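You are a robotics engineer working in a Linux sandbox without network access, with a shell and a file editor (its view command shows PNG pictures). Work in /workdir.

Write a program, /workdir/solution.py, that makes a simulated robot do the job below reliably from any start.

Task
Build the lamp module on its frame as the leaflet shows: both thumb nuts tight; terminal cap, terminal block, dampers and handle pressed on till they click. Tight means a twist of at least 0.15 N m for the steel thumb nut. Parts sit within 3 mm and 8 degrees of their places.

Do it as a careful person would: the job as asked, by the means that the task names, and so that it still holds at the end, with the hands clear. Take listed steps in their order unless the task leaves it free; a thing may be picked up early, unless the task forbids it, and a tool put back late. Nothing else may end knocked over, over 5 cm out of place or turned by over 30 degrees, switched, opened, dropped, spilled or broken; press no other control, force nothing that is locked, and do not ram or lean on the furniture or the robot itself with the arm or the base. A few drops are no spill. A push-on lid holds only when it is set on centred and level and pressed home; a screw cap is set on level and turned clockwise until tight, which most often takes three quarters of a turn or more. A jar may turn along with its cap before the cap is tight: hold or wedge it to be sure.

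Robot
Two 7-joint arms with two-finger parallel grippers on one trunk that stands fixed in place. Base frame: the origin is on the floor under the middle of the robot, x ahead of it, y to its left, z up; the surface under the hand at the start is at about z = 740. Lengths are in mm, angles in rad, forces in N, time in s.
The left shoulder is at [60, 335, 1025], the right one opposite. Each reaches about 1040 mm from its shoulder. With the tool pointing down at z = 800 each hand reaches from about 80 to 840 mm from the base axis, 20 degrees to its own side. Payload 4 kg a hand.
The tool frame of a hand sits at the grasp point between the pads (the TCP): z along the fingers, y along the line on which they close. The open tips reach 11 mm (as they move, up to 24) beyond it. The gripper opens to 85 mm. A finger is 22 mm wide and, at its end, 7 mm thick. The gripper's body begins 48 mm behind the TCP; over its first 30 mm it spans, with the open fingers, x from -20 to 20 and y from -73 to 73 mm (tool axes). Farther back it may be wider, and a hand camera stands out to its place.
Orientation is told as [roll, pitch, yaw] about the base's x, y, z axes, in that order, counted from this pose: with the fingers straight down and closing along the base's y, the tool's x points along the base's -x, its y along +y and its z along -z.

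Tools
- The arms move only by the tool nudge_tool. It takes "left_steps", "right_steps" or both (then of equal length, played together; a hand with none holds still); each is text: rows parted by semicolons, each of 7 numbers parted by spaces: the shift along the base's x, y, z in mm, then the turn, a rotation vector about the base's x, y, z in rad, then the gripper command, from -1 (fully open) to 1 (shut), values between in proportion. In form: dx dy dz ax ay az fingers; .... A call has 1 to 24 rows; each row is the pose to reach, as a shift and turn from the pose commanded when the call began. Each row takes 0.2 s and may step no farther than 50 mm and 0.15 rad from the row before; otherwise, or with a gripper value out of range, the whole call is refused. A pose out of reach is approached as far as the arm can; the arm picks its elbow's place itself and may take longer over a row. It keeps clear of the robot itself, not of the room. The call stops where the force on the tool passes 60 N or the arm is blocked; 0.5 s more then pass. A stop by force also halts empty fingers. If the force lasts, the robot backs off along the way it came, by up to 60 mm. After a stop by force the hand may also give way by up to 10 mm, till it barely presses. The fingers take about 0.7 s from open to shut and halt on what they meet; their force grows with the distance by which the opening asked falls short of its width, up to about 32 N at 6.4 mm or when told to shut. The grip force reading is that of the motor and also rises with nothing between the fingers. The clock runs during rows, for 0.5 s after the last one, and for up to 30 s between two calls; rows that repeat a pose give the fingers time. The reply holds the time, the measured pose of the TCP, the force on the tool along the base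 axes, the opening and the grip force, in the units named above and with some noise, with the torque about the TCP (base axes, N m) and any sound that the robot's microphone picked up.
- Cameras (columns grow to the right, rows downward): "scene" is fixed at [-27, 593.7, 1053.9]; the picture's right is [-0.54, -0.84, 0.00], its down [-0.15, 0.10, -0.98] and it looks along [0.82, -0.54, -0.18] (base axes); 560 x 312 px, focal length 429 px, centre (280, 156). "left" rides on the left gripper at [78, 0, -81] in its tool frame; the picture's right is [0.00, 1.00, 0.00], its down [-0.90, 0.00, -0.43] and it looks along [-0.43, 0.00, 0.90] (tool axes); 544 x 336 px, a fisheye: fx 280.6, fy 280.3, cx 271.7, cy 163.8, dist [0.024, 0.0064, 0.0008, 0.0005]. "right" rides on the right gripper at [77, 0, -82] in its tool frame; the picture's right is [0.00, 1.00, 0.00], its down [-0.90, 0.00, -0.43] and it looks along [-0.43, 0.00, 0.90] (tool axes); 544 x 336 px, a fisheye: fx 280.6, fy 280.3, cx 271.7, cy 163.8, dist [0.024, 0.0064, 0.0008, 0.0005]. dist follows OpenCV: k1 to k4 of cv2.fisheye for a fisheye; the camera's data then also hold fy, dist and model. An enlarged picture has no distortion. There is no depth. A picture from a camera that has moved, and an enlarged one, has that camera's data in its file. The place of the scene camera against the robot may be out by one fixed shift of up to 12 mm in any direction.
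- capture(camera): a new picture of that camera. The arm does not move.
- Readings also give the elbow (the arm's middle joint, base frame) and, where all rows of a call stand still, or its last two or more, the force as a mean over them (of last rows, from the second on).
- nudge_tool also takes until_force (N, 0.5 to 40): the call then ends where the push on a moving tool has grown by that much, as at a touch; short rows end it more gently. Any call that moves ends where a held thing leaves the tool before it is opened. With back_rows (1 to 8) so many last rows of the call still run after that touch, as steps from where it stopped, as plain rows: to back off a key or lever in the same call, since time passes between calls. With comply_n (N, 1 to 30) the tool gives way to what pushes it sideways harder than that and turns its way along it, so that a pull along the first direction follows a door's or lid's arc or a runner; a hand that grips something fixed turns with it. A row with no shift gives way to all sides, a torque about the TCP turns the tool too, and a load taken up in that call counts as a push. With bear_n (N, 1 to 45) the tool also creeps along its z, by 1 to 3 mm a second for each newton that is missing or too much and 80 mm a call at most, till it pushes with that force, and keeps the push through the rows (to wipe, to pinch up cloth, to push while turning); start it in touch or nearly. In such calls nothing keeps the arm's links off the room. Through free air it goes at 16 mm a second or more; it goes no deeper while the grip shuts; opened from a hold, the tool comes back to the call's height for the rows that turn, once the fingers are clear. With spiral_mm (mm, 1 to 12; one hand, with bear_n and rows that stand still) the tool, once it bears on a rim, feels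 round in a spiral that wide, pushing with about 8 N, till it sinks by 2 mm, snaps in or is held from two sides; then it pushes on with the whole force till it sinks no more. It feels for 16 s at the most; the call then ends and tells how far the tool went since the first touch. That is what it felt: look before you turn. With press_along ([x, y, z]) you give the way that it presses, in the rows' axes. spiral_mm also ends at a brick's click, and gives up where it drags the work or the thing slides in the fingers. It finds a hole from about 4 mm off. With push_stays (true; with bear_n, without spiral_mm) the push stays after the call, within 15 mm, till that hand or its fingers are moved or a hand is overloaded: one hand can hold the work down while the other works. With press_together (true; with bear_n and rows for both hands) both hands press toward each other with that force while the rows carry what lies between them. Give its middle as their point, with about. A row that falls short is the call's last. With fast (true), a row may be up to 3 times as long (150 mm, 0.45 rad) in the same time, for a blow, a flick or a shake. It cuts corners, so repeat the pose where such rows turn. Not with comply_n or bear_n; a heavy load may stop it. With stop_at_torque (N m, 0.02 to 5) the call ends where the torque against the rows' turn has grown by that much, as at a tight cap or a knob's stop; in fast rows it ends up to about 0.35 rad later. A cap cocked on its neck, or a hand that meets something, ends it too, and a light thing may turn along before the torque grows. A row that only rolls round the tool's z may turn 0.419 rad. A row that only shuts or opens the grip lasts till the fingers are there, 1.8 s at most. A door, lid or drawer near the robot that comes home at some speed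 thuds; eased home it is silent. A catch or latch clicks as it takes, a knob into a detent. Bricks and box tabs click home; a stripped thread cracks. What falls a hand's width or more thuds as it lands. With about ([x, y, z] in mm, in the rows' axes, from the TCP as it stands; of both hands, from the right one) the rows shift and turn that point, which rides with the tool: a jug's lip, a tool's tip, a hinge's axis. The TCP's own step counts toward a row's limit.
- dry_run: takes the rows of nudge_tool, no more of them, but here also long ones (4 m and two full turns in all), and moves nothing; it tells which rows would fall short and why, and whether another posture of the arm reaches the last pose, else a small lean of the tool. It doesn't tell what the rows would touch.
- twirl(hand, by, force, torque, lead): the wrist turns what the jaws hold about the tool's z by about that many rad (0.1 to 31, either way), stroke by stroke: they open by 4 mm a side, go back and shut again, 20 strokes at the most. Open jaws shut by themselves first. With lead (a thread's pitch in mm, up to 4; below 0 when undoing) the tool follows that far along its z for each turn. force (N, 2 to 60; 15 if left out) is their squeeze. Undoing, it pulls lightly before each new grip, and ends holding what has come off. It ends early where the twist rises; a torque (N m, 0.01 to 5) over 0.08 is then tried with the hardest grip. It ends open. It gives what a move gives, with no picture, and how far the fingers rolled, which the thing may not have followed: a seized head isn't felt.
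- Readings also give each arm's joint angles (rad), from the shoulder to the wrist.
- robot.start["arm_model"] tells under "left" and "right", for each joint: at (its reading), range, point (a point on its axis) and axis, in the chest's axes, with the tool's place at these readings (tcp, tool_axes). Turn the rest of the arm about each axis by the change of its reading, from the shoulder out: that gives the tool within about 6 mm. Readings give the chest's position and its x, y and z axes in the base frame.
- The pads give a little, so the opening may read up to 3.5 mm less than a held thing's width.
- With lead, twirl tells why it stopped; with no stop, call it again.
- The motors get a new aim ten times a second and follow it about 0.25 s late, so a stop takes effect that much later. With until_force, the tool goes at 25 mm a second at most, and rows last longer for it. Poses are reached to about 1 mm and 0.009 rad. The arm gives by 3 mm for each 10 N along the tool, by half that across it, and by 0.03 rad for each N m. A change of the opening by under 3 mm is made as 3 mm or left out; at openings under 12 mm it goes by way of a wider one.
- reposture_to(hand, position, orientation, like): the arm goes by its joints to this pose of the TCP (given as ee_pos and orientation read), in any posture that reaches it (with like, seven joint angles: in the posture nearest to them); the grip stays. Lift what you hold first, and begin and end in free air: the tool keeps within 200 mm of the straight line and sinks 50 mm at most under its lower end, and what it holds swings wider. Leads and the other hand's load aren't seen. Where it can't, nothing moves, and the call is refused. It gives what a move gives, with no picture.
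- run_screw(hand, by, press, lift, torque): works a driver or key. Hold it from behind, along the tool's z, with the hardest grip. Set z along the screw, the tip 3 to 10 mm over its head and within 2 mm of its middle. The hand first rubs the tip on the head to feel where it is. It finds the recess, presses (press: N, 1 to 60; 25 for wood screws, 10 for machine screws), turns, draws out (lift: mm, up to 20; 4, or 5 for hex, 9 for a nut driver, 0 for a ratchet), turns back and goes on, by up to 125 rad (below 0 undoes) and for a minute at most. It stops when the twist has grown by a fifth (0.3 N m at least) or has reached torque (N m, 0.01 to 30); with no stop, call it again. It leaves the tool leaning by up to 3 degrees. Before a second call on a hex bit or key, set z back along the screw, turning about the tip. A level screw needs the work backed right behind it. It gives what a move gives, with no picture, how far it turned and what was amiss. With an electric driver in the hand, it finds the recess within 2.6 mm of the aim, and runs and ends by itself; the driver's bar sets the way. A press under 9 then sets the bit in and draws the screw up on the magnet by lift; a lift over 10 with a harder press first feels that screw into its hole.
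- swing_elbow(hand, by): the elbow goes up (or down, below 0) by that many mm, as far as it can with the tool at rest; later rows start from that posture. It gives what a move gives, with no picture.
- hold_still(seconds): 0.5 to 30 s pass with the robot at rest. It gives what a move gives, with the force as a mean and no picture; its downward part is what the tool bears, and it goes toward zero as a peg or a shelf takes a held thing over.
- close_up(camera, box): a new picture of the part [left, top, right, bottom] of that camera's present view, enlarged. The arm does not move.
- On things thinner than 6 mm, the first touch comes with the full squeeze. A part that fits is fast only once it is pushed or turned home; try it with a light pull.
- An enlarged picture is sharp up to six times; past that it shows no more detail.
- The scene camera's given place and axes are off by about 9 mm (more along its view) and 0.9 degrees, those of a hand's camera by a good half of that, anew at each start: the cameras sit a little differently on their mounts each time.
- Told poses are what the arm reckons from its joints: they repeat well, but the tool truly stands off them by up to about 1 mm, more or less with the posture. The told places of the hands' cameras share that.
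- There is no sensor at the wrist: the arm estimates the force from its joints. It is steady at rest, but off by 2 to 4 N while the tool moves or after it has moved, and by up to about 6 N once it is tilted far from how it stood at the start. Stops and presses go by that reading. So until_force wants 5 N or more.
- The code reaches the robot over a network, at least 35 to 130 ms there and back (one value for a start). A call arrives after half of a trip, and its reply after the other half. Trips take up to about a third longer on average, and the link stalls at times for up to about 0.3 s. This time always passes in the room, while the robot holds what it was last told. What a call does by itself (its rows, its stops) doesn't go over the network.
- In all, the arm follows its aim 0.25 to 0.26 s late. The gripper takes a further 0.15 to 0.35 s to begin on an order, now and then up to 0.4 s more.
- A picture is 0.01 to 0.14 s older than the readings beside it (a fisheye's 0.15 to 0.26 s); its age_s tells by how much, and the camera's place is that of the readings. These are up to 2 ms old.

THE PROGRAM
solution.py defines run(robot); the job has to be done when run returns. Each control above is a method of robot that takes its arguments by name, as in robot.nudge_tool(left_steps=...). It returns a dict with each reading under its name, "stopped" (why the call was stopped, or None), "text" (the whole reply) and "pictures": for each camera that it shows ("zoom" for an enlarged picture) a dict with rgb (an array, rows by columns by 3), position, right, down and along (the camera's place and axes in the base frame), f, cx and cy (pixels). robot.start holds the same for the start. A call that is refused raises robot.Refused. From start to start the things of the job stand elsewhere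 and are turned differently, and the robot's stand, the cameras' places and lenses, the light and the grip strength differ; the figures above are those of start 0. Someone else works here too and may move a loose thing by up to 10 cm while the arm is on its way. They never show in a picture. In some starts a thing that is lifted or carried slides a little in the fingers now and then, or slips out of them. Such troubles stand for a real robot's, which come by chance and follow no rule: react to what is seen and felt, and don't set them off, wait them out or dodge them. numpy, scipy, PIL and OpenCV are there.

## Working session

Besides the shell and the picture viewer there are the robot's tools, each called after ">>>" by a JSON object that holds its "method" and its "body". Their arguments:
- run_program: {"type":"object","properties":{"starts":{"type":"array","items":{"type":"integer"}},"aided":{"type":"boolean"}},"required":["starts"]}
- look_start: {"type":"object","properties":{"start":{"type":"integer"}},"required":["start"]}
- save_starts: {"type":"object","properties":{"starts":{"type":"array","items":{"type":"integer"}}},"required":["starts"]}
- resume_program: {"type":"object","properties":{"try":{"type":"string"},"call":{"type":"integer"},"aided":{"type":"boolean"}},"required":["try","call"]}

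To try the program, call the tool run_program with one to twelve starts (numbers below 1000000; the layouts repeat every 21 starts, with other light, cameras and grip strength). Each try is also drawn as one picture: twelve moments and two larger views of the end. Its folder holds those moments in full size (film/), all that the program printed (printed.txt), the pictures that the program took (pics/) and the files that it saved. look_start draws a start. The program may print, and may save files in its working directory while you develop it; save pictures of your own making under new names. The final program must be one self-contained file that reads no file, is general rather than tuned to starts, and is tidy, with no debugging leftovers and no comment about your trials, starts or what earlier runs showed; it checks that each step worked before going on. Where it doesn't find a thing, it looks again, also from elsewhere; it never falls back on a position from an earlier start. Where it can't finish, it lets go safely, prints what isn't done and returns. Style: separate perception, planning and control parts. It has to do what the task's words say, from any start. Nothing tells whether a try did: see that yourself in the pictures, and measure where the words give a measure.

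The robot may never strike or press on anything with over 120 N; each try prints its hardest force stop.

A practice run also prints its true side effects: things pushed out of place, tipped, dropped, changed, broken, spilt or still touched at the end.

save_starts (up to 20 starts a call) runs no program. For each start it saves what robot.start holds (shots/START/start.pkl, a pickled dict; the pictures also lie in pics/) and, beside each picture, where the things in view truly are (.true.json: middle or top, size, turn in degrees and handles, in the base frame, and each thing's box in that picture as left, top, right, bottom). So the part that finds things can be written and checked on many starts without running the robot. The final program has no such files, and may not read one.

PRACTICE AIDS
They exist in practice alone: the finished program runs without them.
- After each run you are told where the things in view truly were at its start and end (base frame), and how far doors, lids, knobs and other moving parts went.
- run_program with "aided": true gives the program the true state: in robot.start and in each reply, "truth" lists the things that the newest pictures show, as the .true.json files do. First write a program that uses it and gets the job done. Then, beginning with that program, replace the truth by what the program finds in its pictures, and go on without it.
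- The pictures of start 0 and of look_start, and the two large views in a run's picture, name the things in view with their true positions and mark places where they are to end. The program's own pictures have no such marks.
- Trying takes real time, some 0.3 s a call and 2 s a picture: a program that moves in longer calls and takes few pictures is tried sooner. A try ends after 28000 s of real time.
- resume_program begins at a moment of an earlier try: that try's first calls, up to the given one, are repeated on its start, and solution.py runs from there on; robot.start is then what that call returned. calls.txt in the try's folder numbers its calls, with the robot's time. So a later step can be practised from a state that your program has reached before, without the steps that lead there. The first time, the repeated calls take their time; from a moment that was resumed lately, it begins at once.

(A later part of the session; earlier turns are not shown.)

```bash
cd /workdir && cat src/b_models.py src/b_parts.py
```

```text
# ======================================================================================================
# What the things look like.  Each has its origin under its middle; the frame has it under the lamp's place.
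# ======================================================================================================

BOTH = (-1, 1)
TABLE = 740.0
FLOOR = 6.0
LABEL = (-54, 0, FLOOR)
STUDS = [(-38, 0), (38, 0)]


def slot_guides(x, y, half_long, half_short, top, along_x):
    boxes = []
    for s in BOTH:
        walls = [(s * half_long, s * (half_long + 2.5), -half_short - 2.5, half_short + 2.5)]
        walls += [(s * (half_long - 3.8), s * half_long, q * half_short, q * (half_short + 2.5)) for q in BOTH]
        for u0, u1, v0, v1 in walls:
            if not along_x:
                u0, u1, v0, v1 = v0, v1, u0, u1
            boxes.append(box(x + u0, x + u1, y + v0, y + v1, FLOOR, top, 0.6))
    return boxes


def corner_guides(half, arm, top):
    return [wall for s in BOTH for q in BOTH
            for wall in (box(s * half, s * (half + 2.5), q * (half - arm), q * (half + 2.5), FLOOR, top, 0.6),
                         box(s * (half - arm), s * half, q * half, q * (half + 2.5), FLOOR, top, 0.6))]


def frame_shape():
    solids = [box(-84, 91, -45, 45, 0, FLOOR - 0.05, 0.8)]
    solids += [box(-84, 91, s * 42.5, s * 45, FLOOR, 10, 0.6) for s in BOTH]
    solids += [box(x, x + 2.5, -42.5, 42.5, FLOOR, 10, 0.6) for x in (-84, 88.5)]
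    for x, y in STUDS:
        solids += [lathe(x, y, [(4.45, FLOOR), (4.45, 25.1)], 20), lathe(x, y, [(2.5, 25.1), (2.5, 36.5), (1.5, 38)], 20)]
    solids += [lathe(x, s * y, [(2.97, FLOOR), (2.97, 14.6), (2, 16)], 20) for x, y in ((-70, 16), (-54, 31)) for s in BOTH]
    solids += corner_guides(16.6, 4.5, 10) + corner_guides(26.6, 5.5, 26)
    solids += [box(s * 20.2, s * 26.6, q * 20.2, q * 26.6, FLOOR, 20, 0.6) for s in BOTH for q in BOTH]
    solids += slot_guides(0, 35.5, 20.6, 3.1, 17, True) + slot_guides(0, -35.5, 20.6, 3.1, 17, True)
    solids += slot_guides(56, 0, 22.6, 6.1, 16, False) + slot_guides(76, 20, 12.6, 8.1, 13, False)
    solids += slot_guides(76, -20, 11.6, 3.1, 16, False)
    marks = [circle(x, s * 35, FLOOR + 0.15, 2.94, 20) for x in (-75, 40) for s in BOTH]
    marks += [rectangle(-61.1, -46.9, -3.55, 3.55, FLOOR + 0.05), circle(0, 0, FLOOR + 0.05, 13.93)]
    return Shape(solids, marks)


def holder_shape():
    slots = [(-55, 20.6, 3.1), (-20, 20.6, 3.1), (18, 22.6, 6.1), (55, 11.6, 3.1)]
    guides = [wall for x, half_long, half_short in slots for wall in slot_guides(x, 0, half_long + 0.5, half_short + 0.5, 17.5, False)]
    return Shape([box(-72, 72, -35, 35, 0, 7.5, 0.8)], hidden=guides, creases=False)


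FRAME_SHAPE = frame_shape()
HOLDER_SHAPE = holder_shape()
DOME = [(22.4 * np.cos(a), 6.1 + 28.2 * np.sin(a)) for a in np.linspace(0.02, 1.16, 14)]
GLASS_SHAPE = Shape([box(-16, 16, -16, 16, 0, 10, 1.0)],
              [circle(0, 0, 10.1, 12.75), rectangle(-15.1, 15.1, -15.1, 15.1, 10.01)], creases=False)
LAMP_SHAPE = Shape([box(-26, 26, -26, 26, 0, 6.4, 0.85), lathe(0, 0, DOME), lathe(0, 0, [(9, 31), (9, 47.1), (8.45, 47.7)]),
              lathe(0, 0, [(2.32, 47.7), (2.32, 54.7), (1.25, 56)], 16)], creases=False)
SCREEN_SHAPE = Shape([box(-20, 20, -2.5, 2.5, 0, 28, 0.87)]
                     + [box(x - 0.53, x + 0.53, -3.5, 3.5, 4.2, 23.8) for x in (np.arange(12) - 5.5) * 2.583],
                     [panel(-16, 16, s * 2.52, 4, 24) for s in BOTH])
PLATE_SHAPE = Shape([box(-46, 46, -28.9, 28.9, 0, 3, 0.3)] + [box(-17.4, 17.4, s * 26.8, s * 29, 3, 14, 0.3) for s in BOTH],
              [circle(0, 0, 3, 23.67), circle(-38, 0, 3, 3.13, 20), circle(38, 0, 3, 3.13, 20)], creases=False)
NUT_SHAPE = Shape([lathe(0, 0, [(7.5, 0), (7.5, 2.65)]), lathe(0, 0, [(5.47, 2.65), (5.47, 20.2)]),
             lathe(0, 0, [(11.28, 20.2), (11.28, 30)])], [circle(0, 0, 30, 2.69, 20)])
CAP_SHAPE = Shape([lathe(0, 0, [(7.7, 0), (7.96, 0.3), (7.96, 15.35), (7.3, 16)])], creases=False)
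DUCT_SHAPE = Shape([box(-22, 22, -5.5, 5.5, 0, 32, 0.85)], creases=False)
BLOCK_SHAPE = Shape([box(-7.5, 7.5, -12, 12, 0, 24, 0.65)],
              [circle(0, s * 6.1, 24.05, r, 20) for s in BOTH for r in (2.2, 3.43)], creases=False)
CARD_SHAPE = Shape([box(-11, 11, -2.5, 2.5, 0, 28, 0.85), box(-4.5, 4.5, -2.9, 2.9, 13.3, 21.9)], creases=False)
DAMPER_SHAPE = Shape([lathe(0, 0, [(7.2, 0), (7.46, 0.3), (7.46, 15.35), (6.8, 16)])], creases=False)
HANDLE_SHAPE = Shape([lathe(0, s * 16, [(5.96, 0), (5.96, 30.5)]) for s in BOTH] + [box(-6, 6, -22.95, 22.95, 28, 39.1, 2.55)],
               creases=False)


def tip_depth(gap):
    """How far the finger tips stand beyond the TCP at this opening."""
    return np.sqrt(57 ** 2 - (gap / 2 - 6) ** 2) - 32.5


def finger_solids(gap, s, corner=4.7):
    """Pad (with corners of that radius), the rib behind it, knuckle and links of one finger, in tool axes."""
    y, tip = gap / 2, tip_depth(gap)
    outline = [(q * (11 - corner * (1 - np.cos(a))), corner * (1 - np.sin(a))) for q in BOTH for a in np.linspace(0, np.pi / 2, 5)]
    pad = [(x, s * (y + out), tip - up) for x, up in outline + [(-11, 37.4), (11, 37.4)] for out in (0, 6.6)]
    rib = [(q * 7.5, s * (y + out), tip - up) for q in BOTH
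           for out, up in ((6.6, 7.1), (10.85, 7.1), (13.25, 10.7), (13.25, 36), (6.6, 36))]
    knuckle = [(q * 14, s * (y + out), tip - up) for q in BOTH
               for out, up in ((1, 38), (14, 36.5), (28, 41), (32, 47), (1, 52), (32, 52))]
    links = [(q * 14, s * (y + out), tip - 52) for q in BOTH for out in (1, 32)]
    links += [(q * 20, s * (y + out), tip - 62) for q in BOTH for out in (0, 38)]
    links += [(q * 20, s * out, -85) for q in BOTH for out in (6, 72)]
    return [np.array(points) for points in (pad, rib, knuckle, links)]


HAND_BODY = [box(-20, 20, -42, 42, -48, -95), box(-42, 42, -44, 44, -92, -190),
             box(56, 102, -20, 20, -74, -122), box(-58, -28, -20, 20, -76, -138)]


@functools.lru_cache(maxsize=64)
def _fingers_shape(gap):
    left, right = finger_solids(gap, -1), finger_solids(gap, 1)
    return Shape(left[:2] + right[:2], hidden=left[2:] + right[2:])


def fingers_shape(gap):
    return _fingers_shape(round(gap, 1))


# ======================================================================================================
# The parts and the leaflet's steps
# ======================================================================================================

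@dataclasses.dataclass(frozen=True)
class Faces:
    """Two opposite faces by which a part may be gripped.  A round part has lines for faces."""
    heading: float              # the way in which the fingers close, in the part's axes
    width: float
    half_length: float
    low: float
    high: float
    floor: float = -np.inf      # the fingers stay above this height on the part
    middle: tuple = (0, 0)


@dataclasses.dataclass(frozen=True, eq=False)
class Kind:
    name: str
    shape: Shape
    colours: tuple
    ways: int                   # so many turns about its upright axis fit the seat alike
    faces: tuple = ()
    entry: float = 0.0          # so high above its seat it first meets guides, pins or studs
    fastening: str = "loose"    # or "click", or "thread"
    sidestep: tuple = (0, 0)    # it comes down this far beside its seat, to pass its neighbours

    @property
    def is_round(self):
        return self.ways == ROUND

    @property
    def height(self):
        return self.shape.points[:, 2].max()

    @property
    def turns(self):
        return np.array([upright(0, 0, 0, k * 2 * np.pi / self.ways) for k in range(self.ways)])


ROUND = 24
ALONG_X, ALONG_Y = 0.0, np.pi / 2
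PALE = ("grey", "cream", "lilac")

FRAME = Kind("frame", FRAME_SHAPE, ("black",), 1,
             tuple(Faces(s * ALONG_Y, 58.2, 4, 17, 25.5, 18, (-25, 0)) for s in BOTH))
HOLDER = Kind("parts holder", HOLDER_SHAPE, PALE, 2)
GLASS = Kind("front glass", GLASS_SHAPE, PALE, 4, (Faces(ALONG_Y, 32, 15, 1, 9),), 4)
LAMP = Kind("lamp", LAMP_SHAPE, PALE, 4, tuple(Faces(k * np.pi / 12, 18, 0, 32, 47, 33.5) for k in range(6)), 6)
SCREEN = Kind("vent screen", SCREEN_SHAPE, ("yellow",), 2,
              (Faces(ALONG_X, 40, 2, 1, 27), Faces(ALONG_Y, 6, 19, 1, 27)), 11)
PLATE = Kind("clamp plate", PLATE_SHAPE, PALE, 2, (Faces(ALONG_Y, 58, 17, 0, 14),), 12.5)
NUT = Kind("thumb nut", NUT_SHAPE, PALE, ROUND, (Faces(ALONG_Y, 22.6, 0, 20, 30, 18),), 10, "thread")
CAP = Kind("terminal cap", CAP_SHAPE, ("orange",), ROUND, (Faces(ALONG_Y, 16, 0, 1, 15),), 8.5, "click")
DUCT = Kind("air duct", DUCT_SHAPE, ("grey",), 2,
            (Faces(ALONG_X, 44, 5, 1, 31), Faces(ALONG_Y, 11, 21, 1, 31)), 10, sidestep=(3, 0))
BLOCK = Kind("terminal block", BLOCK_SHAPE, ("cream", "yellow"), 2,
             (Faces(ALONG_X, 15, 11, 1, 23), Faces(ALONG_Y, 24, 7, 1, 23)), 7, "click")
CARD = Kind("hour counter card", CARD_SHAPE, ("black", "bench"), 2, (Faces(ALONG_Y, 5.5, 10, 1, 27),), 10)
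DAMPER = Kind("damper", DAMPER_SHAPE, ("blue",), ROUND, (Faces(ALONG_Y, 15, 0, 1, 15),), 10, "click", sidestep=(-3, 0))
HANDLE = Kind("handle", HANDLE_SHAPE, ("red",), 2, (Faces(ALONG_X, 12, 21, 29, 38), Faces(ALONG_Y, 46, 4, 30, 37)), 10, "click")

# The kind of part and its seat in the frame's axes, in the leaflet's order.
STEPS = [(GLASS, upright(0, 0, FLOOR)),
         (LAMP, upright(0, 0, 20)),
         *[(SCREEN, upright(0, s * 35.5, FLOOR)) for s in BOTH],
         (PLATE, upright(0, 0, 25.7)),
         *[(NUT, upright(x, y, 28.3)) for x, y in STUDS],
         (CAP, upright(0, 0, 68)),
         (DUCT, upright(56, 0, FLOOR, np.pi / 2)),
         (BLOCK, upright(76, 20, FLOOR)),
         (CARD, upright(76, -20, FLOOR, np.pi / 2)),
         *[(DAMPER, upright(-54, s * 31, FLOOR)) for s in BOTH],
         (HANDLE, upright(-70, 0, FLOOR))]

# Where the flat parts wait, in the holder's axes.
SLOTS = [(kind, upright(x, 0, 8, np.pi / 2)) for kind, x in ((SCREEN, -55), (SCREEN, -20), (DUCT, 18), (CARD, 55))]


@dataclasses.dataclass(eq=False)
class Thing:
    kind: Kind
    place: np.ndarray

    @property
    def points(self):
        return apply(self.place, self.kind.shape.points)

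    @property
    def middle(self):
        return (self.points.min(0) + self.points.max(0)) / 2

    @property
    def solid(self):
        return self.kind.shape, self.place

    def error(self, goal):
        """How far it stands beside and above a pose, and by what angle it is turned from it."""
        offset = inverse(goal) @ self.place
        turn = tilt_of(offset) if self.kind.is_round else min(norm(turn_of(offset @ way)) for way in self.kind.turns)
        return norm(offset[:2, 3]), offset[2, 3], turn

    def has_entered(self, goal):
        """Whether it stands in the guides or on the pin of that seat."""
        beside, above, turn = self.error(goal)
        return beside < 2 and above < self.kind.entry - 2.5 and turn < 0.14

    def is_seated(self, goal):
        beside, above, turn = self.error(goal)
        return beside < 2 and above < 1.5 and turn < 0.08
```

```bash
cd /workdir && cat src/c_view.py src/d_find.py
```

```text
# ======================================================================================================
# Perception: pictures and edge fitting
# ======================================================================================================

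def told_camera(picture):
    axes = np.column_stack([picture["right"], picture["down"], picture["along"]])
    return pose(picture["position"], Rotation.from_matrix(axes).as_rotvec())


# Colours as log(R/G), log(B/G) and log brightness, each less that of the bench top.
COLOURS = {"bench": (0, 0, 0), "black": (0.32, 0.2, -0.7), "grey": (0.31, 0.19, 0.1), "cream": (0.36, 0, 0.25),
           "lilac": (0.52, 0.5, 0.35), "blue": (-0.18, 0.74, -0.3), "red": (1.3, 0.13, -0.4),
           "orange": (1.06, -0.52, -0.3), "yellow": (0.54, -0.66, -0.3)}
BENCH_TINT = (-0.31, -0.22)


class View:
    """One picture of a hand camera, with the poses that camera and tool had for it."""

    def __init__(self, picture, told_mount, mount, gap, datum=0.0):
        self.rgb = np.ascontiguousarray(picture["rgb"][:, :, :3])
        self.focal = np.array([picture["f"], picture.get("fy", picture["f"])], float)
        self.centre = np.array([picture["cx"], picture["cy"]], float) - 0.5
        self.distortion = np.array(picture["dist"], float) if picture.get("model") == "fisheye" else None
        self.tool = raised(told_camera(picture) @ inverse(told_mount), datum)
        self.camera = self.tool @ mount
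        self.gap = gap
        self.tone = cv2.GaussianBlur(np.sqrt(self.rgb.astype(np.float32) + 8), (0, 0), 0.8)

    def edge_field(self):
        """Thinned edges as vectors at twice their angle, so that both signs of contrast count alike."""
        slopes = [cv2.Sobel(self.tone, cv2.CV_32F, *way, scale=1 / 8) for way in ((1, 0), (0, 1))]
        dx, dy = (2 * slope - slope.mean(2, keepdims=True) for slope in slopes)
        power = (dx * dx + dy * dy).mean(2)
        peak = cv2.dilate(power, np.ones((3, 3), np.uint8)) + 1e-9
        weight = (power / peak) ** 2 / (peak + 0.2 ** 2)
        return np.dstack([(dx * dx - dy * dy).mean(2) * weight, 2 * (dx * dy).mean(2) * weight])

    def colours(self):
        """Each pixel's number in COLOURS; -1 on the fingers."""
        level = np.log(cv2.GaussianBlur(self.rgb.astype(np.float32), (0, 0), 1.0) + 4)
        tints = np.dstack([level[..., 0] - level[..., 1], level[..., 2] - level[..., 1], level.mean(2)])
        on_bench = np.linalg.norm(tints[..., :2] - BENCH_TINT, axis=2) < 0.2
        tints -= np.median(tints[on_bench], 0) if on_bench.mean() > 0.03 else (*BENCH_TINT, 4.7)
        numbers = np.argmin([(((tints - colour) * (1, 1, 0.35)) ** 2).sum(2) for colour in COLOURS.values()], 0)
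        fingers = self.cover([apply(self.tool, body) for body in fingers_shape(self.gap).bodies], 9)
        return np.where(fingers, -1, numbers)

    def mask(self, colours):
        return np.isin(self.colours, [list(COLOURS).index(name) for name in colours])

    def outline(self, points):
        return cv2.convexHull(np.clip(self.project(points), -4000, 4000).astype(np.float32))[:, 0]

    def cover(self, bodies, margin=0):
        """The pixels that these convex bodies cover."""
        covered = np.zeros(self.rgb.shape[:2], np.uint8)
        for body in bodies:
            cv2.fillConvexPoly(covered, self.outline(body).round().astype(np.int32), 1)
        return cv2.dilate(covered, np.ones((2 * margin + 1,) * 2, np.uint8)) > 0

    def at_height(self, pixels, height):
        """The points at that height which these pixels of an enlarged picture show."""
        rays = np.column_stack([(np.atleast_2d(pixels) - self.centre) / self.focal, np.ones(len(np.atleast_2d(pixels)))])
        rays = rays @ self.camera[:3, :3].T
        return self.camera[:3, 3] + rays * (height - self.camera[2, 3]) / rays[:, 2:]

    def pixels(self, points):
        """Picture places of points given in the camera's axes."""
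        if self.distortion is None:
            return points[:, :2] / np.maximum(points[:, 2:], 1e-3) * self.focal + self.centre
        return fisheye_pixels(points, self.focal, self.centre, self.distortion)

    def project(self, points):
        return self.pixels(apply(inverse(self.camera), np.atleast_2d(points)))

    def screens(self, others):
        """All that may hide an edge, the fingers too, each with its pose in the camera's axes."""
        return [(shape, inverse(self.camera) @ place) for shape, place in [(fingers_shape(self.gap), self.tool), *others]]

    def contains(self, pixels, border=2):
        return ((pixels > border) & (pixels < np.array(self.rgb.shape[1::-1]) - 1 - border)).all(-1)


def fisheye_pixels(points, focal, centre, distortion):
    off_axis = np.maximum(np.hypot(points[:, 0], points[:, 1]), 1e-9)
    angle = np.arctan2(off_axis, points[:, 2])
    bent = angle * np.polyval([*distortion[::-1], 1.0], angle ** 2)
    return points[:, :2] * (bent / off_axis)[:, None] * focal + centre


def sample(image, pixels):
    pixels = pixels.astype(np.float32)
    return cv2.remap(image, pixels[..., 0], pixels[..., 1], cv2.INTER_LINEAR, borderMode=cv2.BORDER_REPLICATE)


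class Trace:
    """The edges of a shape laid over one view, with the picture's edge strength across each of them."""

    STEP = 0.5

    def __init__(self, view, shape, camera_shape, screens, reach_mm, spacing_px=6):
        scale = view.focal[0] / norm(apply(camera_shape, shape.points.mean(0)))
        self.view, self.shape, self.scale = view, shape, scale
        edges, fractions = shape.edge_samples(inverse(camera_shape)[:3, 3], spacing_px / scale)
        points = apply(camera_shape, shape.at(edges, fractions))
        keep = view.contains(view.pixels(points), 4) & (points[:, 2] > 20)
        for screen, camera_screen in screens:
            screen_camera = inverse(camera_screen)
            keep[keep] = ~screen.hides(screen_camera[:3, 3], apply(screen_camera, points[keep]), margin=0.4)
        self.edges, self.fractions = edges[keep], fractions[keep]
        self.points = shape.at(self.edges, self.fractions)
        self.pixels = view.pixels(points[keep])
        ahead = view.pixels(apply(camera_shape, shape.at(self.edges, self.fractions + 0.01))) - self.pixels
        tangents = ahead / np.maximum(np.linalg.norm(ahead, axis=1, keepdims=True), 1e-12)
        self.normals = tangents[:, ::-1] * [1, -1]
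        count = int(np.ceil(max(reach_mm * scale, 5) / self.STEP))
        self.offsets = np.arange(-count, count + 1) * self.STEP
        self.strength = self._strength(tangents, count) if len(self.edges) else np.zeros((0, 2 * count + 1))

    def _strength(self, tangents, count):
        across = np.arange(-count - 2, count + 3) * self.STEP
        lines = self.pixels[:, None] + self.normals[:, None] * across[:, None]
        tone = sum(sample(self.view.tone, lines + k * tangents[:, None]) for k in (-2.4, -1.2, 0, 1.2, 2.4)) / 5
        slope = (tone[:, 4:] - tone[:, :-4]) / (4 * self.STEP)
        grey = slope.mean(2)
        slope = np.sqrt(grey ** 2 + 4 * slope.var(2))
        peak = cv2.dilate(slope, np.ones((1, 7), np.uint8))
        return (slope / np.maximum(peak, 1e-6)) ** 6 * peak ** 2 / (peak ** 2 + 0.15 ** 2)

    def shift(self, camera_shape, points=None):
        """How far each sample moves across its edge when the shape takes another pose."""
        moved = self.view.pixels(apply(camera_shape, self.points if points is None else points))
        return ((moved - self.pixels) * self.normals).sum(1)

    def pull(self, shift, width):
        """Where the picture draws each sample to, and how firmly (0 to 1)."""
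        weight = self.strength * np.exp(-0.5 * ((self.offsets - shift[:, None]) / width) ** 2)
        total = weight.sum(1) + 1e-9
        return weight @ self.offsets / total, total / (total + 0.8)

    def support(self, shift, width=1.2):
        """Each sample's edge strength (0 to 1) at its place."""
        return (self.strength * np.exp(-0.5 * ((self.offsets - shift[:, None]) / width) ** 2)).max(1, initial=0)


def fit_edges(scene, spread, reach_mm, guess=None):
    """Finds the values that lay model edges best onto picture edges.

    scene(values) lists (view, shape, camera_shape, screens); the values are expected within `spread` of zero.
    Returns the values and, for each entry of the scene, the share of its edges that the picture bears out.
    """
    spread = np.array(spread, float)
    values = np.zeros(len(spread)) if guess is None else np.array(guess, float)
    while True:
        traces = [Trace(*entry, reach_mm) for entry in scene(values)]
        nudged = [scene(values + 1e-3 * step) for step in np.diag(spread)]
        slopes = [np.column_stack([trace.shift(entries[k][2]) for entries in nudged]) / 1e-3
                  for k, trace in enumerate(traces)]
        change = np.zeros(len(spread))
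        for share in (0.5, 0.5, 0.4, 0.4, 0.3, 0.3, 0.2, 0.2, 0.15, 0.15):
            normal, gradient = np.eye(len(spread)), -values / spread
            for trace, slope in zip(traces, slopes):
                width = max(share * reach_mm * trace.scale, 1.2)
                goal, firmness = trace.pull(slope @ change, width)
                weighted = slope.T * firmness / (4 * width ** 2)
                normal, gradient = normal + weighted @ slope, gradient + weighted @ goal
            change = np.linalg.solve(normal, gradient)
        values = values + change * spread
        if reach_mm <= 0.6:
            return values, [float(t.support(s @ change).sum() / max(len(s), 12)) for t, s in zip(traces, slopes)]
        reach_mm = max(reach_mm / 2, 0.6)


def match_edges(view, shape, camera_shape, changes, blur_mm, screens=()):
    """Scores many poses (camera_shape @ change) by how well the shape's edges meet edges of like direction."""
    trace = Trace(view, shape, camera_shape, screens, 0.6, 10)
    if len(trace.points) < 8:
        return np.zeros(len(changes))
    chosen = np.linspace(0, len(trace.points) - 1, min(len(trace.points), 160)).astype(int)
    points, normals = trace.points[chosen], trace.normals[chosen]
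    field = cv2.GaussianBlur(view.edge_field, (0, 0), max(blur_mm * trace.scale, 0.8))
    tried = camera_shape @ changes
    moved = points @ tried[:, :3, :3].transpose(0, 2, 1) + tried[:, None, :3, 3]
    found = sample(field, view.pixels(moved.reshape(-1, 3)).reshape(len(tried), -1, 2))
    doubled = np.column_stack([normals[:, 0] ** 2 - normals[:, 1] ** 2, 2 * normals[:, 0] * normals[:, 1]])
    return np.sqrt(np.maximum((found * doubled).sum(2), 0)).mean(1)


# ======================================================================================================
# Perception: the camera's mount, things on the bench, the part in the hand
# ======================================================================================================

def fit_mount(views, told_mount):
    """The camera's true pose in the tool, from views of the fingers.  Returns it with the edges' support."""
    camera_tool, fingers = inverse(told_mount), [fingers_shape(view.gap) for view in views]
    offsets = grid((15, 1.5), (15, 1.5), (18, 3))
    changes = inverse(camera_tool) @ poses(np.hstack([offsets, 0 * offsets])) @ camera_tool
    scores = sum(match_edges(view, shape, camera_tool, changes, 0.8) for view, shape in zip(views, fingers))

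    def placed(values):
        return pose(values[:3]) @ camera_tool @ pose(turn=values[3:])

    def scene(values):
        return [(view, shape, placed(values), ()) for view, shape in zip(views, fingers)]

    values, support = fit_edges(scene, [8, 8, 8, 0.012, 0.012, 0.012], 2.4, [*offsets[scores.argmax()], 0, 0, 0])
    return inverse(placed(values)), min(support)


def locate(views, shape, guess, spread, others=(), search=None, about=None, reach_mm=1.5, tries=1):
    """Refines a thing's pose.  Returns it with the support of its edges.

    `spread` is its doubt as three shifts and three turns in the axes `about` (the base's, at the thing, if not given);
    `search` lists such changes, of which the best `tries` are refined.
    """
    about = pose(guess[:3, 3]) if about is None else about
    screens = [view.screens(others) for view in views]

    def placed(values):
        return about @ pose(values[:3], values[3:]) @ inverse(about) @ guess

    def scene(values):
        return [(view, shape, inverse(view.camera) @ placed(values), hiding) for view, hiding in zip(views, screens)]

    starts = [None]
    if search is not None:
        changes = inverse(guess) @ about @ poses(search) @ inverse(about) @ guess
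        scores = sum(match_edges(*entry[:3], changes, 0.8, entry[3]) for entry in scene(np.zeros(6)))
        starts = search[np.argsort(-scores)[:tries]]
    values, support = max((fit_edges(scene, spread, reach_mm, start) for start in starts), key=lambda fit: sum(fit[1]))
    return placed(values), float(np.mean(support))


def plane_search(shift, turn=0.0, step=1.5, turn_step=0.05):
    """Changes of a pose that keep it on the bench."""
    x, y, yaw = grid((shift, step), (shift, step), (turn, turn_step)).T
    return np.column_stack([x, y, 0 * x, 0 * x, 0 * x, yaw])
```

```bash
cd /workdir && cat src/e_recognise.py src/g_arm.py
```

```text
# ======================================================================================================
# Perception: which thing stands where
# ======================================================================================================

def patches(view, colours):
    """Convex outlines of the patches of these colours that lie wholly in view, with bench top round them."""
    mask = cv2.morphologyEx(view.mask(colours).astype(np.uint8), cv2.MORPH_OPEN, np.ones((3, 3), np.uint8))
    mask = cv2.morphologyEx(mask, cv2.MORPH_CLOSE, np.ones((5, 5), np.uint8))
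    for contour in cv2.findContours(mask, cv2.RETR_EXTERNAL, cv2.CHAIN_APPROX_NONE)[0]:
        if cv2.contourArea(contour) < 60 or not view.contains(contour[:, 0]).all():
            continue
        hull = cv2.convexHull(contour)
        rim = view.colours[cv2.polylines(np.zeros_like(mask), [hull], True, 1, 13)
                           > cv2.fillConvexPoly(np.zeros_like(mask), hull, 1)]
        if (rim == 0).mean() > 0.35 and (rim < 0).mean() < 0.1:
            yield hull[:, 0].astype(np.float32)


def centroid(outline):
    moments = cv2.moments(outline)
    return np.array([moments["m10"], moments["m01"]]) / moments["m00"]


def lay_over(view, patch, points, place):
    """Shifts a pose level until the points' outline is centred on the patch.  Returns it with their overlap (0 to 1)."""
    outline = view.outline(apply(place, points))
    ends = view.at_height([centroid(outline), centroid(patch)], apply(place, points.mean(0))[2])
    outline = (outline + centroid(patch) - centroid(outline)).astype(np.float32)
    shared = cv2.intersectConvexConvex(outline, patch)[0]
    return pose(ends[1] - ends[0]) @ place, shared / (cv2.contourArea(outline) + cv2.contourArea(patch) - shared)


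def outline_guesses(views, kind, rests):
    """Poses in which the kind's outline matches a patch of its colours, the best first."""
    points = kind.shape.points[ConvexHull(kind.shape.points).vertices]
    guesses = []
    for view in views:
        for patch in patches(view, set(kind.colours) - {"bench"}):
            spot = view.at_height(centroid(patch), TABLE + 8)[0]
            for rest in rests:
                stands = abs(rest[2, 2]) > 0.99
                yaws = [0.0] if stands and kind.is_round else np.arange(0, 2 * np.pi / (kind.ways if stands else 1), np.pi / 24)
                tried = [lay_over(view, patch, points, upright(*spot[:2], TABLE, yaw) @ rest) for yaw in yaws]
                overlaps = np.array([overlap for _, overlap in tried])
                peaks = (overlaps >= np.roll(overlaps, 1)) & (overlaps >= np.roll(overlaps, -1))
                guesses += [tried[k] for k in np.flatnonzero(peaks & (overlaps > max(overlaps.max() - 0.08, 0.55)))]
    return sorted(guesses, key=lambda guess: -guess[1])


def alike(kind, a, b, within):
    """Whether two poses of a part are about the same."""
    return norm(a[:3, 3] - b[:3, 3]) < within and min(norm(turn_of(inverse(a) @ b @ way)) for way in kind.turns) < 0.3


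def best_views(views, thing, count=2):
    """The views that show the thing whole, and most nearly from above."""
    def rating(view):
        pixels = view.project(thing.points)
        shown = view.contains(pixels)
        columns, rows = pixels[shown].astype(int).T
        return (view.colours[rows, columns] >= 0).sum() / len(pixels) - norm((view.camera[:2, 3] - thing.place[:2, 3])) / 1500

    ranked = sorted(views, key=rating, reverse=True)
    return ranked[:1] + [view for view in ranked[1:count] if rating(view) > 0.75]


def colour_share(view, thing):
    """How much of what the thing covers in the view has its colours."""
    covered = view.cover([apply(thing.place, body) for body in thing.kind.shape.bodies]) & (view.colours >= 0)
    return (view.mask(thing.kind.colours) & covered).sum() / max(covered.sum(), 1)


def examine(views, kind, place, doubt, others=()):
    """Fits a guessed pose that may be off by `doubt`.  Returns how well edges and colours bear it out, and the thing."""
    near = best_views(views, Thing(kind, place))
    turn = 0.0 if kind.is_round and abs(place[2, 2]) > 0.99 else doubt / 45
    place, support = locate(near, kind.shape, place, [doubt, doubt, 1, 0.003, 0.003, turn + 1e-4], others,
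                            search=plane_search(doubt, turn), reach_mm=2.4 if doubt > 2 else 1.2)
    score = support * min(colour_share(near[0], Thing(kind, place)) / 0.25, 1)
    if kind is FRAME and near[0].mask(["yellow"])[near[0].cover([apply(place, circle(*LABEL, 6))])].any():
        score += 0.2
    return score, Thing(kind, place)


def sightings(views, kind, rests=(np.eye(4),), most=10):
    """Things of this kind on the bench top, as (score, thing)."""
    tried = []
    for place, overlap in outline_guesses(views, kind, rests):
        if len(tried) < most and not any(alike(kind, place, earlier, 6) for earlier, _ in tried):
            tried.append((place, overlap))
    return [(score * overlap, thing) for place, overlap in tried for score, thing in [examine(views, kind, place, 4.5)]]


def slot_sightings(views, holder, kinds):
    """The parts in the holder's slots, as (score, thing), with the holder the way round that suits them best."""
    ways = [[examine(views, kind, holder.place @ way @ slot, 1.0, [holder.solid]) for kind, slot in SLOTS if kind in kinds]
            for way in HOLDER.turns]
    return max(ways, key=lambda found: sum(max(score - 0.4, 0) for score, _ in found))


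def overlaps(a, b):
    """Whether the middle of one thing lies over the other."""
    return any(cv2.pointPolygonTest(cv2.convexHull(p.points[:, :2].astype(np.float32)), tuple(q.middle[:2]), True) > -2
               for p, q in ((a, b), (b, a)))


def choose(found, kinds, taken=()):
    """The best sightings that don't overlap, at most as many of each kind as `kinds` lists."""
    chosen = []
    for score, thing in sorted(found, key=lambda sighting: -sighting[0]):
        wanted = kinds.count(thing.kind) > [other.kind for other in chosen].count(thing.kind)
        if score > 0.47 and wanted and not any(overlaps(thing, other) for other in [*taken, *chosen]):
            chosen.append(thing)
    return chosen


def find_backdrop(views, things):
    """Wedges that stand for the leaflet and whatever else big rises behind the work, or None."""
    spots = [np.empty((0, 3))]
    for view in views:
        clutter = (view.colours > 0) & ~view.cover([thing.points for thing in things], 9)
        clutter = cv2.morphologyEx(clutter.astype(np.uint8), cv2.MORPH_OPEN, np.ones((5, 5), np.uint8))
        for contour in cv2.findContours(clutter, cv2.RETR_EXTERNAL, cv2.CHAIN_APPROX_NONE)[0]:
            points = view.at_height(contour[:, 0], TABLE)
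            if cv2.contourArea(contour) > 4000 and points[:, 0].min() > 750:
                spots.append(points)
    spots = np.vstack(spots)
    feet = [(spots[np.abs(spots[:, 1] - y) < 20, 0].min(), y) for y in np.unique((spots[:, 1] / 20).round()) * 20]
    wedges = [np.array([(x + back, y + 10 * s, TABLE + up) for s in BOTH for back, up in ((0, 0), (90, 230), (200, 230), (200, 0))])
              for x, y in feet]
    return Shape(wedges) if wedges else None


class Bench:
    """What is known of the bench: the frame, what is built on it, and what stands round it."""

    def __init__(self):
        self.frame = self.holder = self.backdrop = None
        self.loose = []
        self.built = []         # kinds with their poses in the frame's axes

    def mounted(self):
        return [Thing(kind, self.frame.place @ seat) for kind, seat in self.built]

    def things(self):
        return [thing for thing in (self.frame, self.holder) if thing] + self.mounted() + self.loose

    def solids(self, spot, without=None, reach=230):
        """All that stands within reach of a spot, as shapes with their poses."""
        near = [thing.solid for thing in self.things() if thing is not without and norm(thing.middle[:2] - spot[:2]) < reach]
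        return near + ([(self.backdrop, np.eye(4))] if self.backdrop else [])

    def recognise(self, views, kinds):
        """Finds the frame, the holder and the loose parts of these kinds anew.  Returns the names of what it misses."""
        frames = sightings(views, FRAME)
        if self.frame:
            frames = [(score + 0.1 * np.cos(yaw_of(thing.place) - yaw_of(self.frame.place)), thing) for score, thing in frames]
        stands = choose(frames + sightings(views, HOLDER), [FRAME, HOLDER])
        frame, self.holder = (next((thing for thing in stands if thing.kind is kind), None) for kind in (FRAME, HOLDER))
        self.frame = frame or self.frame
        self.loose = choose(slot_sightings(views, self.holder, kinds), kinds) if self.holder else []
        missing = list(kinds)
        for thing in self.loose:
            missing.remove(thing.kind)
        self.loose += choose([found for kind in set(missing) for found in sightings(views, kind)], missing, stands)
        self.backdrop = find_backdrop(views, stands + self.loose + (self.mounted() if frame else []))
        found = [thing.kind for thing in stands + self.loose]
        return sorted({kind.name for kind in [FRAME, *kinds] if found.count(kind) < max(kinds.count(kind), 1)})


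# ======================================================================================================
# Control: one arm with its gripper and camera
# ======================================================================================================

class Trouble(Exception):
    """A move or a check went wrong; the step may be tried again."""


def finger_command(gap):
    return float(np.clip(1 - gap / 42.5, -1, 1))


def straight_path(side, start, goal, step):
    """Tool poses along a line, turning the way round that the last joint allows and leaning where reach asks for it."""
    ends = []
    for tool in (start, goal):
        yaw = middle_yaw(side, tool) + wrist_roll(side, tool)
        ends.append([*tool[:3, 3], *turn_of(tool @ DOWN @ upright(0, 0, 0, -yaw))[:2], yaw])
    change = np.subtract(ends[1], ends[0])
    count = int(max(norm(change[:3]) / step, (norm(change[3:5]) + abs(change[5])) / 0.11)) + 1
    path = [pose(v[:3], (*v[3:5], 0)) @ upright(0, 0, 0, v[5]) @ DOWN for v in np.linspace(*ends, count + 1)[1:]]
    return list(within_reach(side, path, WRIST_REACH + 5)[0])


class Arm:
    CLEAR = TABLE + 135     # at this height of the TCP the empty hand passes over everything

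    def __init__(self, robot, side):
        self.robot, self.side = robot, side
        self.lens = robot.start["pictures"][side]
        self.fingers = -1.0
        self.datum = 0.0        # added to told heights, so that the camera sees the bench top at TABLE
        self.levelled = False
        self._read(robot.start)
        self.told_mount = self.mount = inverse(self.tool) @ told_camera(self.lens)
        self.settled = True

    def _read(self, reply):
        turn = Rotation.from_euler("xyz", reply[self.side + "_orientation"]).as_rotvec()
        self.tool = raised(pose(reply[self.side + "_ee_pos"], turn) @ DOWN, self.datum)
        self.gap = reply[self.side + "_finger_gap"]
        self.force = np.array(reply[self.side + "_ft_force"], float)
        self.torque = np.array(reply[self.side + "_ft_torque"], float)

    def call(self, control, **arguments):
        try:
            reply = getattr(self.robot, control)(**arguments)
        except self.robot.Refused as refusal:
            raise Trouble(f"{control} was refused: {refusal}") from refusal
        self._read(reply)
        self.settled = control == "hold_still"
        return reply

    def play(self, rows, **options):
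        """Plays rows of shift, turn and gripper command from where the tool stands."""
        text = ";".join(" ".join(f"{v:.4f}" for v in row) for row in rows)
        self.fingers = rows[-1][6]
        return self.call("nudge_tool", **{self.side + "_steps": text}, **options)

    def row_to(self, goal):
        return (*(goal[:3, 3] - self.tool[:3, 3]), *turn_of(goal @ inverse(self.tool)), self.fingers)

    def move(self, *goals, step=45, **options):
        """Goes in straight lines through the goals, which have to be reached."""
        path = [self.tool]
        for goal in goals:
            if not np.allclose(goal, path[-1]):
                path += straight_path(self.side, path[-1], goal, step)
                path.append(path[-1])
        for first in range(1, len(path), 24):
            stopped = self.play([self.row_to(goal) for goal in path[first:first + 24]], **options)["stopped"]
            if stopped:
                raise Trouble(f"the {self.side} hand was stopped: {stopped}")
        if norm(self.tool[:3, 3] - path[-1][:3, 3]) > 6:
            raise Trouble(f"the {self.side} hand fell short")

    def travel(self, goal, height=CLEAR, step=45):
        """Goes up, across and down."""
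        self.move(at_least(self.tool, height), at_least(goal, height), goal, step=step)

    def park(self):
        rest = upright(470, 430 * SIDES[self.side], 930, 2.75 * SIDES[self.side]) @ DOWN
        if norm(self.tool[:3, 3] - rest[:3, 3]) > 10:
            self.travel(rest)

    def line_up(self, goal):
        """Makes good what friction in the joints left of a move from above, by coming down anew."""
        goal = within_reach(self.side, goal, WRIST_REACH + 5)[0][0]
        for _ in range(3):
            if norm(self.tool[:2, 3] - goal[:2, 3]) < 0.25 and norm(turn_of(goal @ inverse(self.tool))) < 0.008:
                return
            self.play([self.row_to(raised(goal, up)) for up in (3, 6, 6, 4, 2, 0, 0)])

    def lower(self, depth, force, step=1.0):
        """Goes straight down until it touches with that force."""
        count = min(int(depth / step) + 1, 24)
        return self.play([(0, 0, -depth * (k + 1) / count, 0, 0, 0, self.fingers) for k in range(count)], until_force=force)

    def bear_down(self, force):
        """Presses down and keeps the push until this hand moves again."""
        self.play([(0, 0, 0, 0, 0, 0, self.fingers)] * 6, bear_n=force, press_along=[0, 0, -1], push_stays=True)

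    def open_to(self, gap):
        self.play([(0, 0, 0, 0, 0, 0, finger_command(gap))])

    def shut(self):
        self.open_to(0)

    def picture(self, box):
        if not self.settled:
            self.call("hold_still", seconds=0.5)
        return self.robot.close_up(camera=self.side, box=[int(round(v)) for v in box])["pictures"]["zoom"]

    def view(self, box):
        return View(self.picture(box), self.told_mount, self.mount, self.gap, self.datum)

    def look_at(self, points, margin):
        """An enlarged view that holds these points with a margin (mm) round them."""
        lens, points = self.lens, apply(inverse(self.tool @ self.mount), points)
        pixels = fisheye_pixels(points, [lens["f"], lens["fy"]], [lens["cx"], lens["cy"]], lens["dist"])
        middle = np.clip((pixels.min(0) + pixels.max(0)) / 2, [100, 45], [444, 290])
        half = np.maximum(np.ptp(pixels, axis=0) / 2 + margin * lens["f"] / norm(points.mean(0)), 45)
        half = np.maximum(half, 0.6 * half.max())
        return self.view([*np.maximum(middle - half, [50, 0]), *np.minimum(middle + half, [494, 336])])

    def calibrate(self):
        """Finds how the camera sits on the hand.  Returns the support of that fit."""
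        shots, told = [], []
        for gap, box in ((17, (202, 170, 342, 320)), (64, (142, 150, 402, 336))):
            self.open_to(gap)
            shots.append((self.picture(box), self.gap))
            told.append(inverse(self.tool) @ told_camera(shots[-1][0]))
        told.append(self.told_mount)
        self.told_mount = pose(np.mean([m[:3, 3] for m in told], 0), np.mean([turn_of(m) for m in told], 0))
        views = [View(picture, self.told_mount, self.told_mount, gap) for picture, gap in shots]
        self.mount, support = fit_mount(views, self.told_mount)
        return support
```

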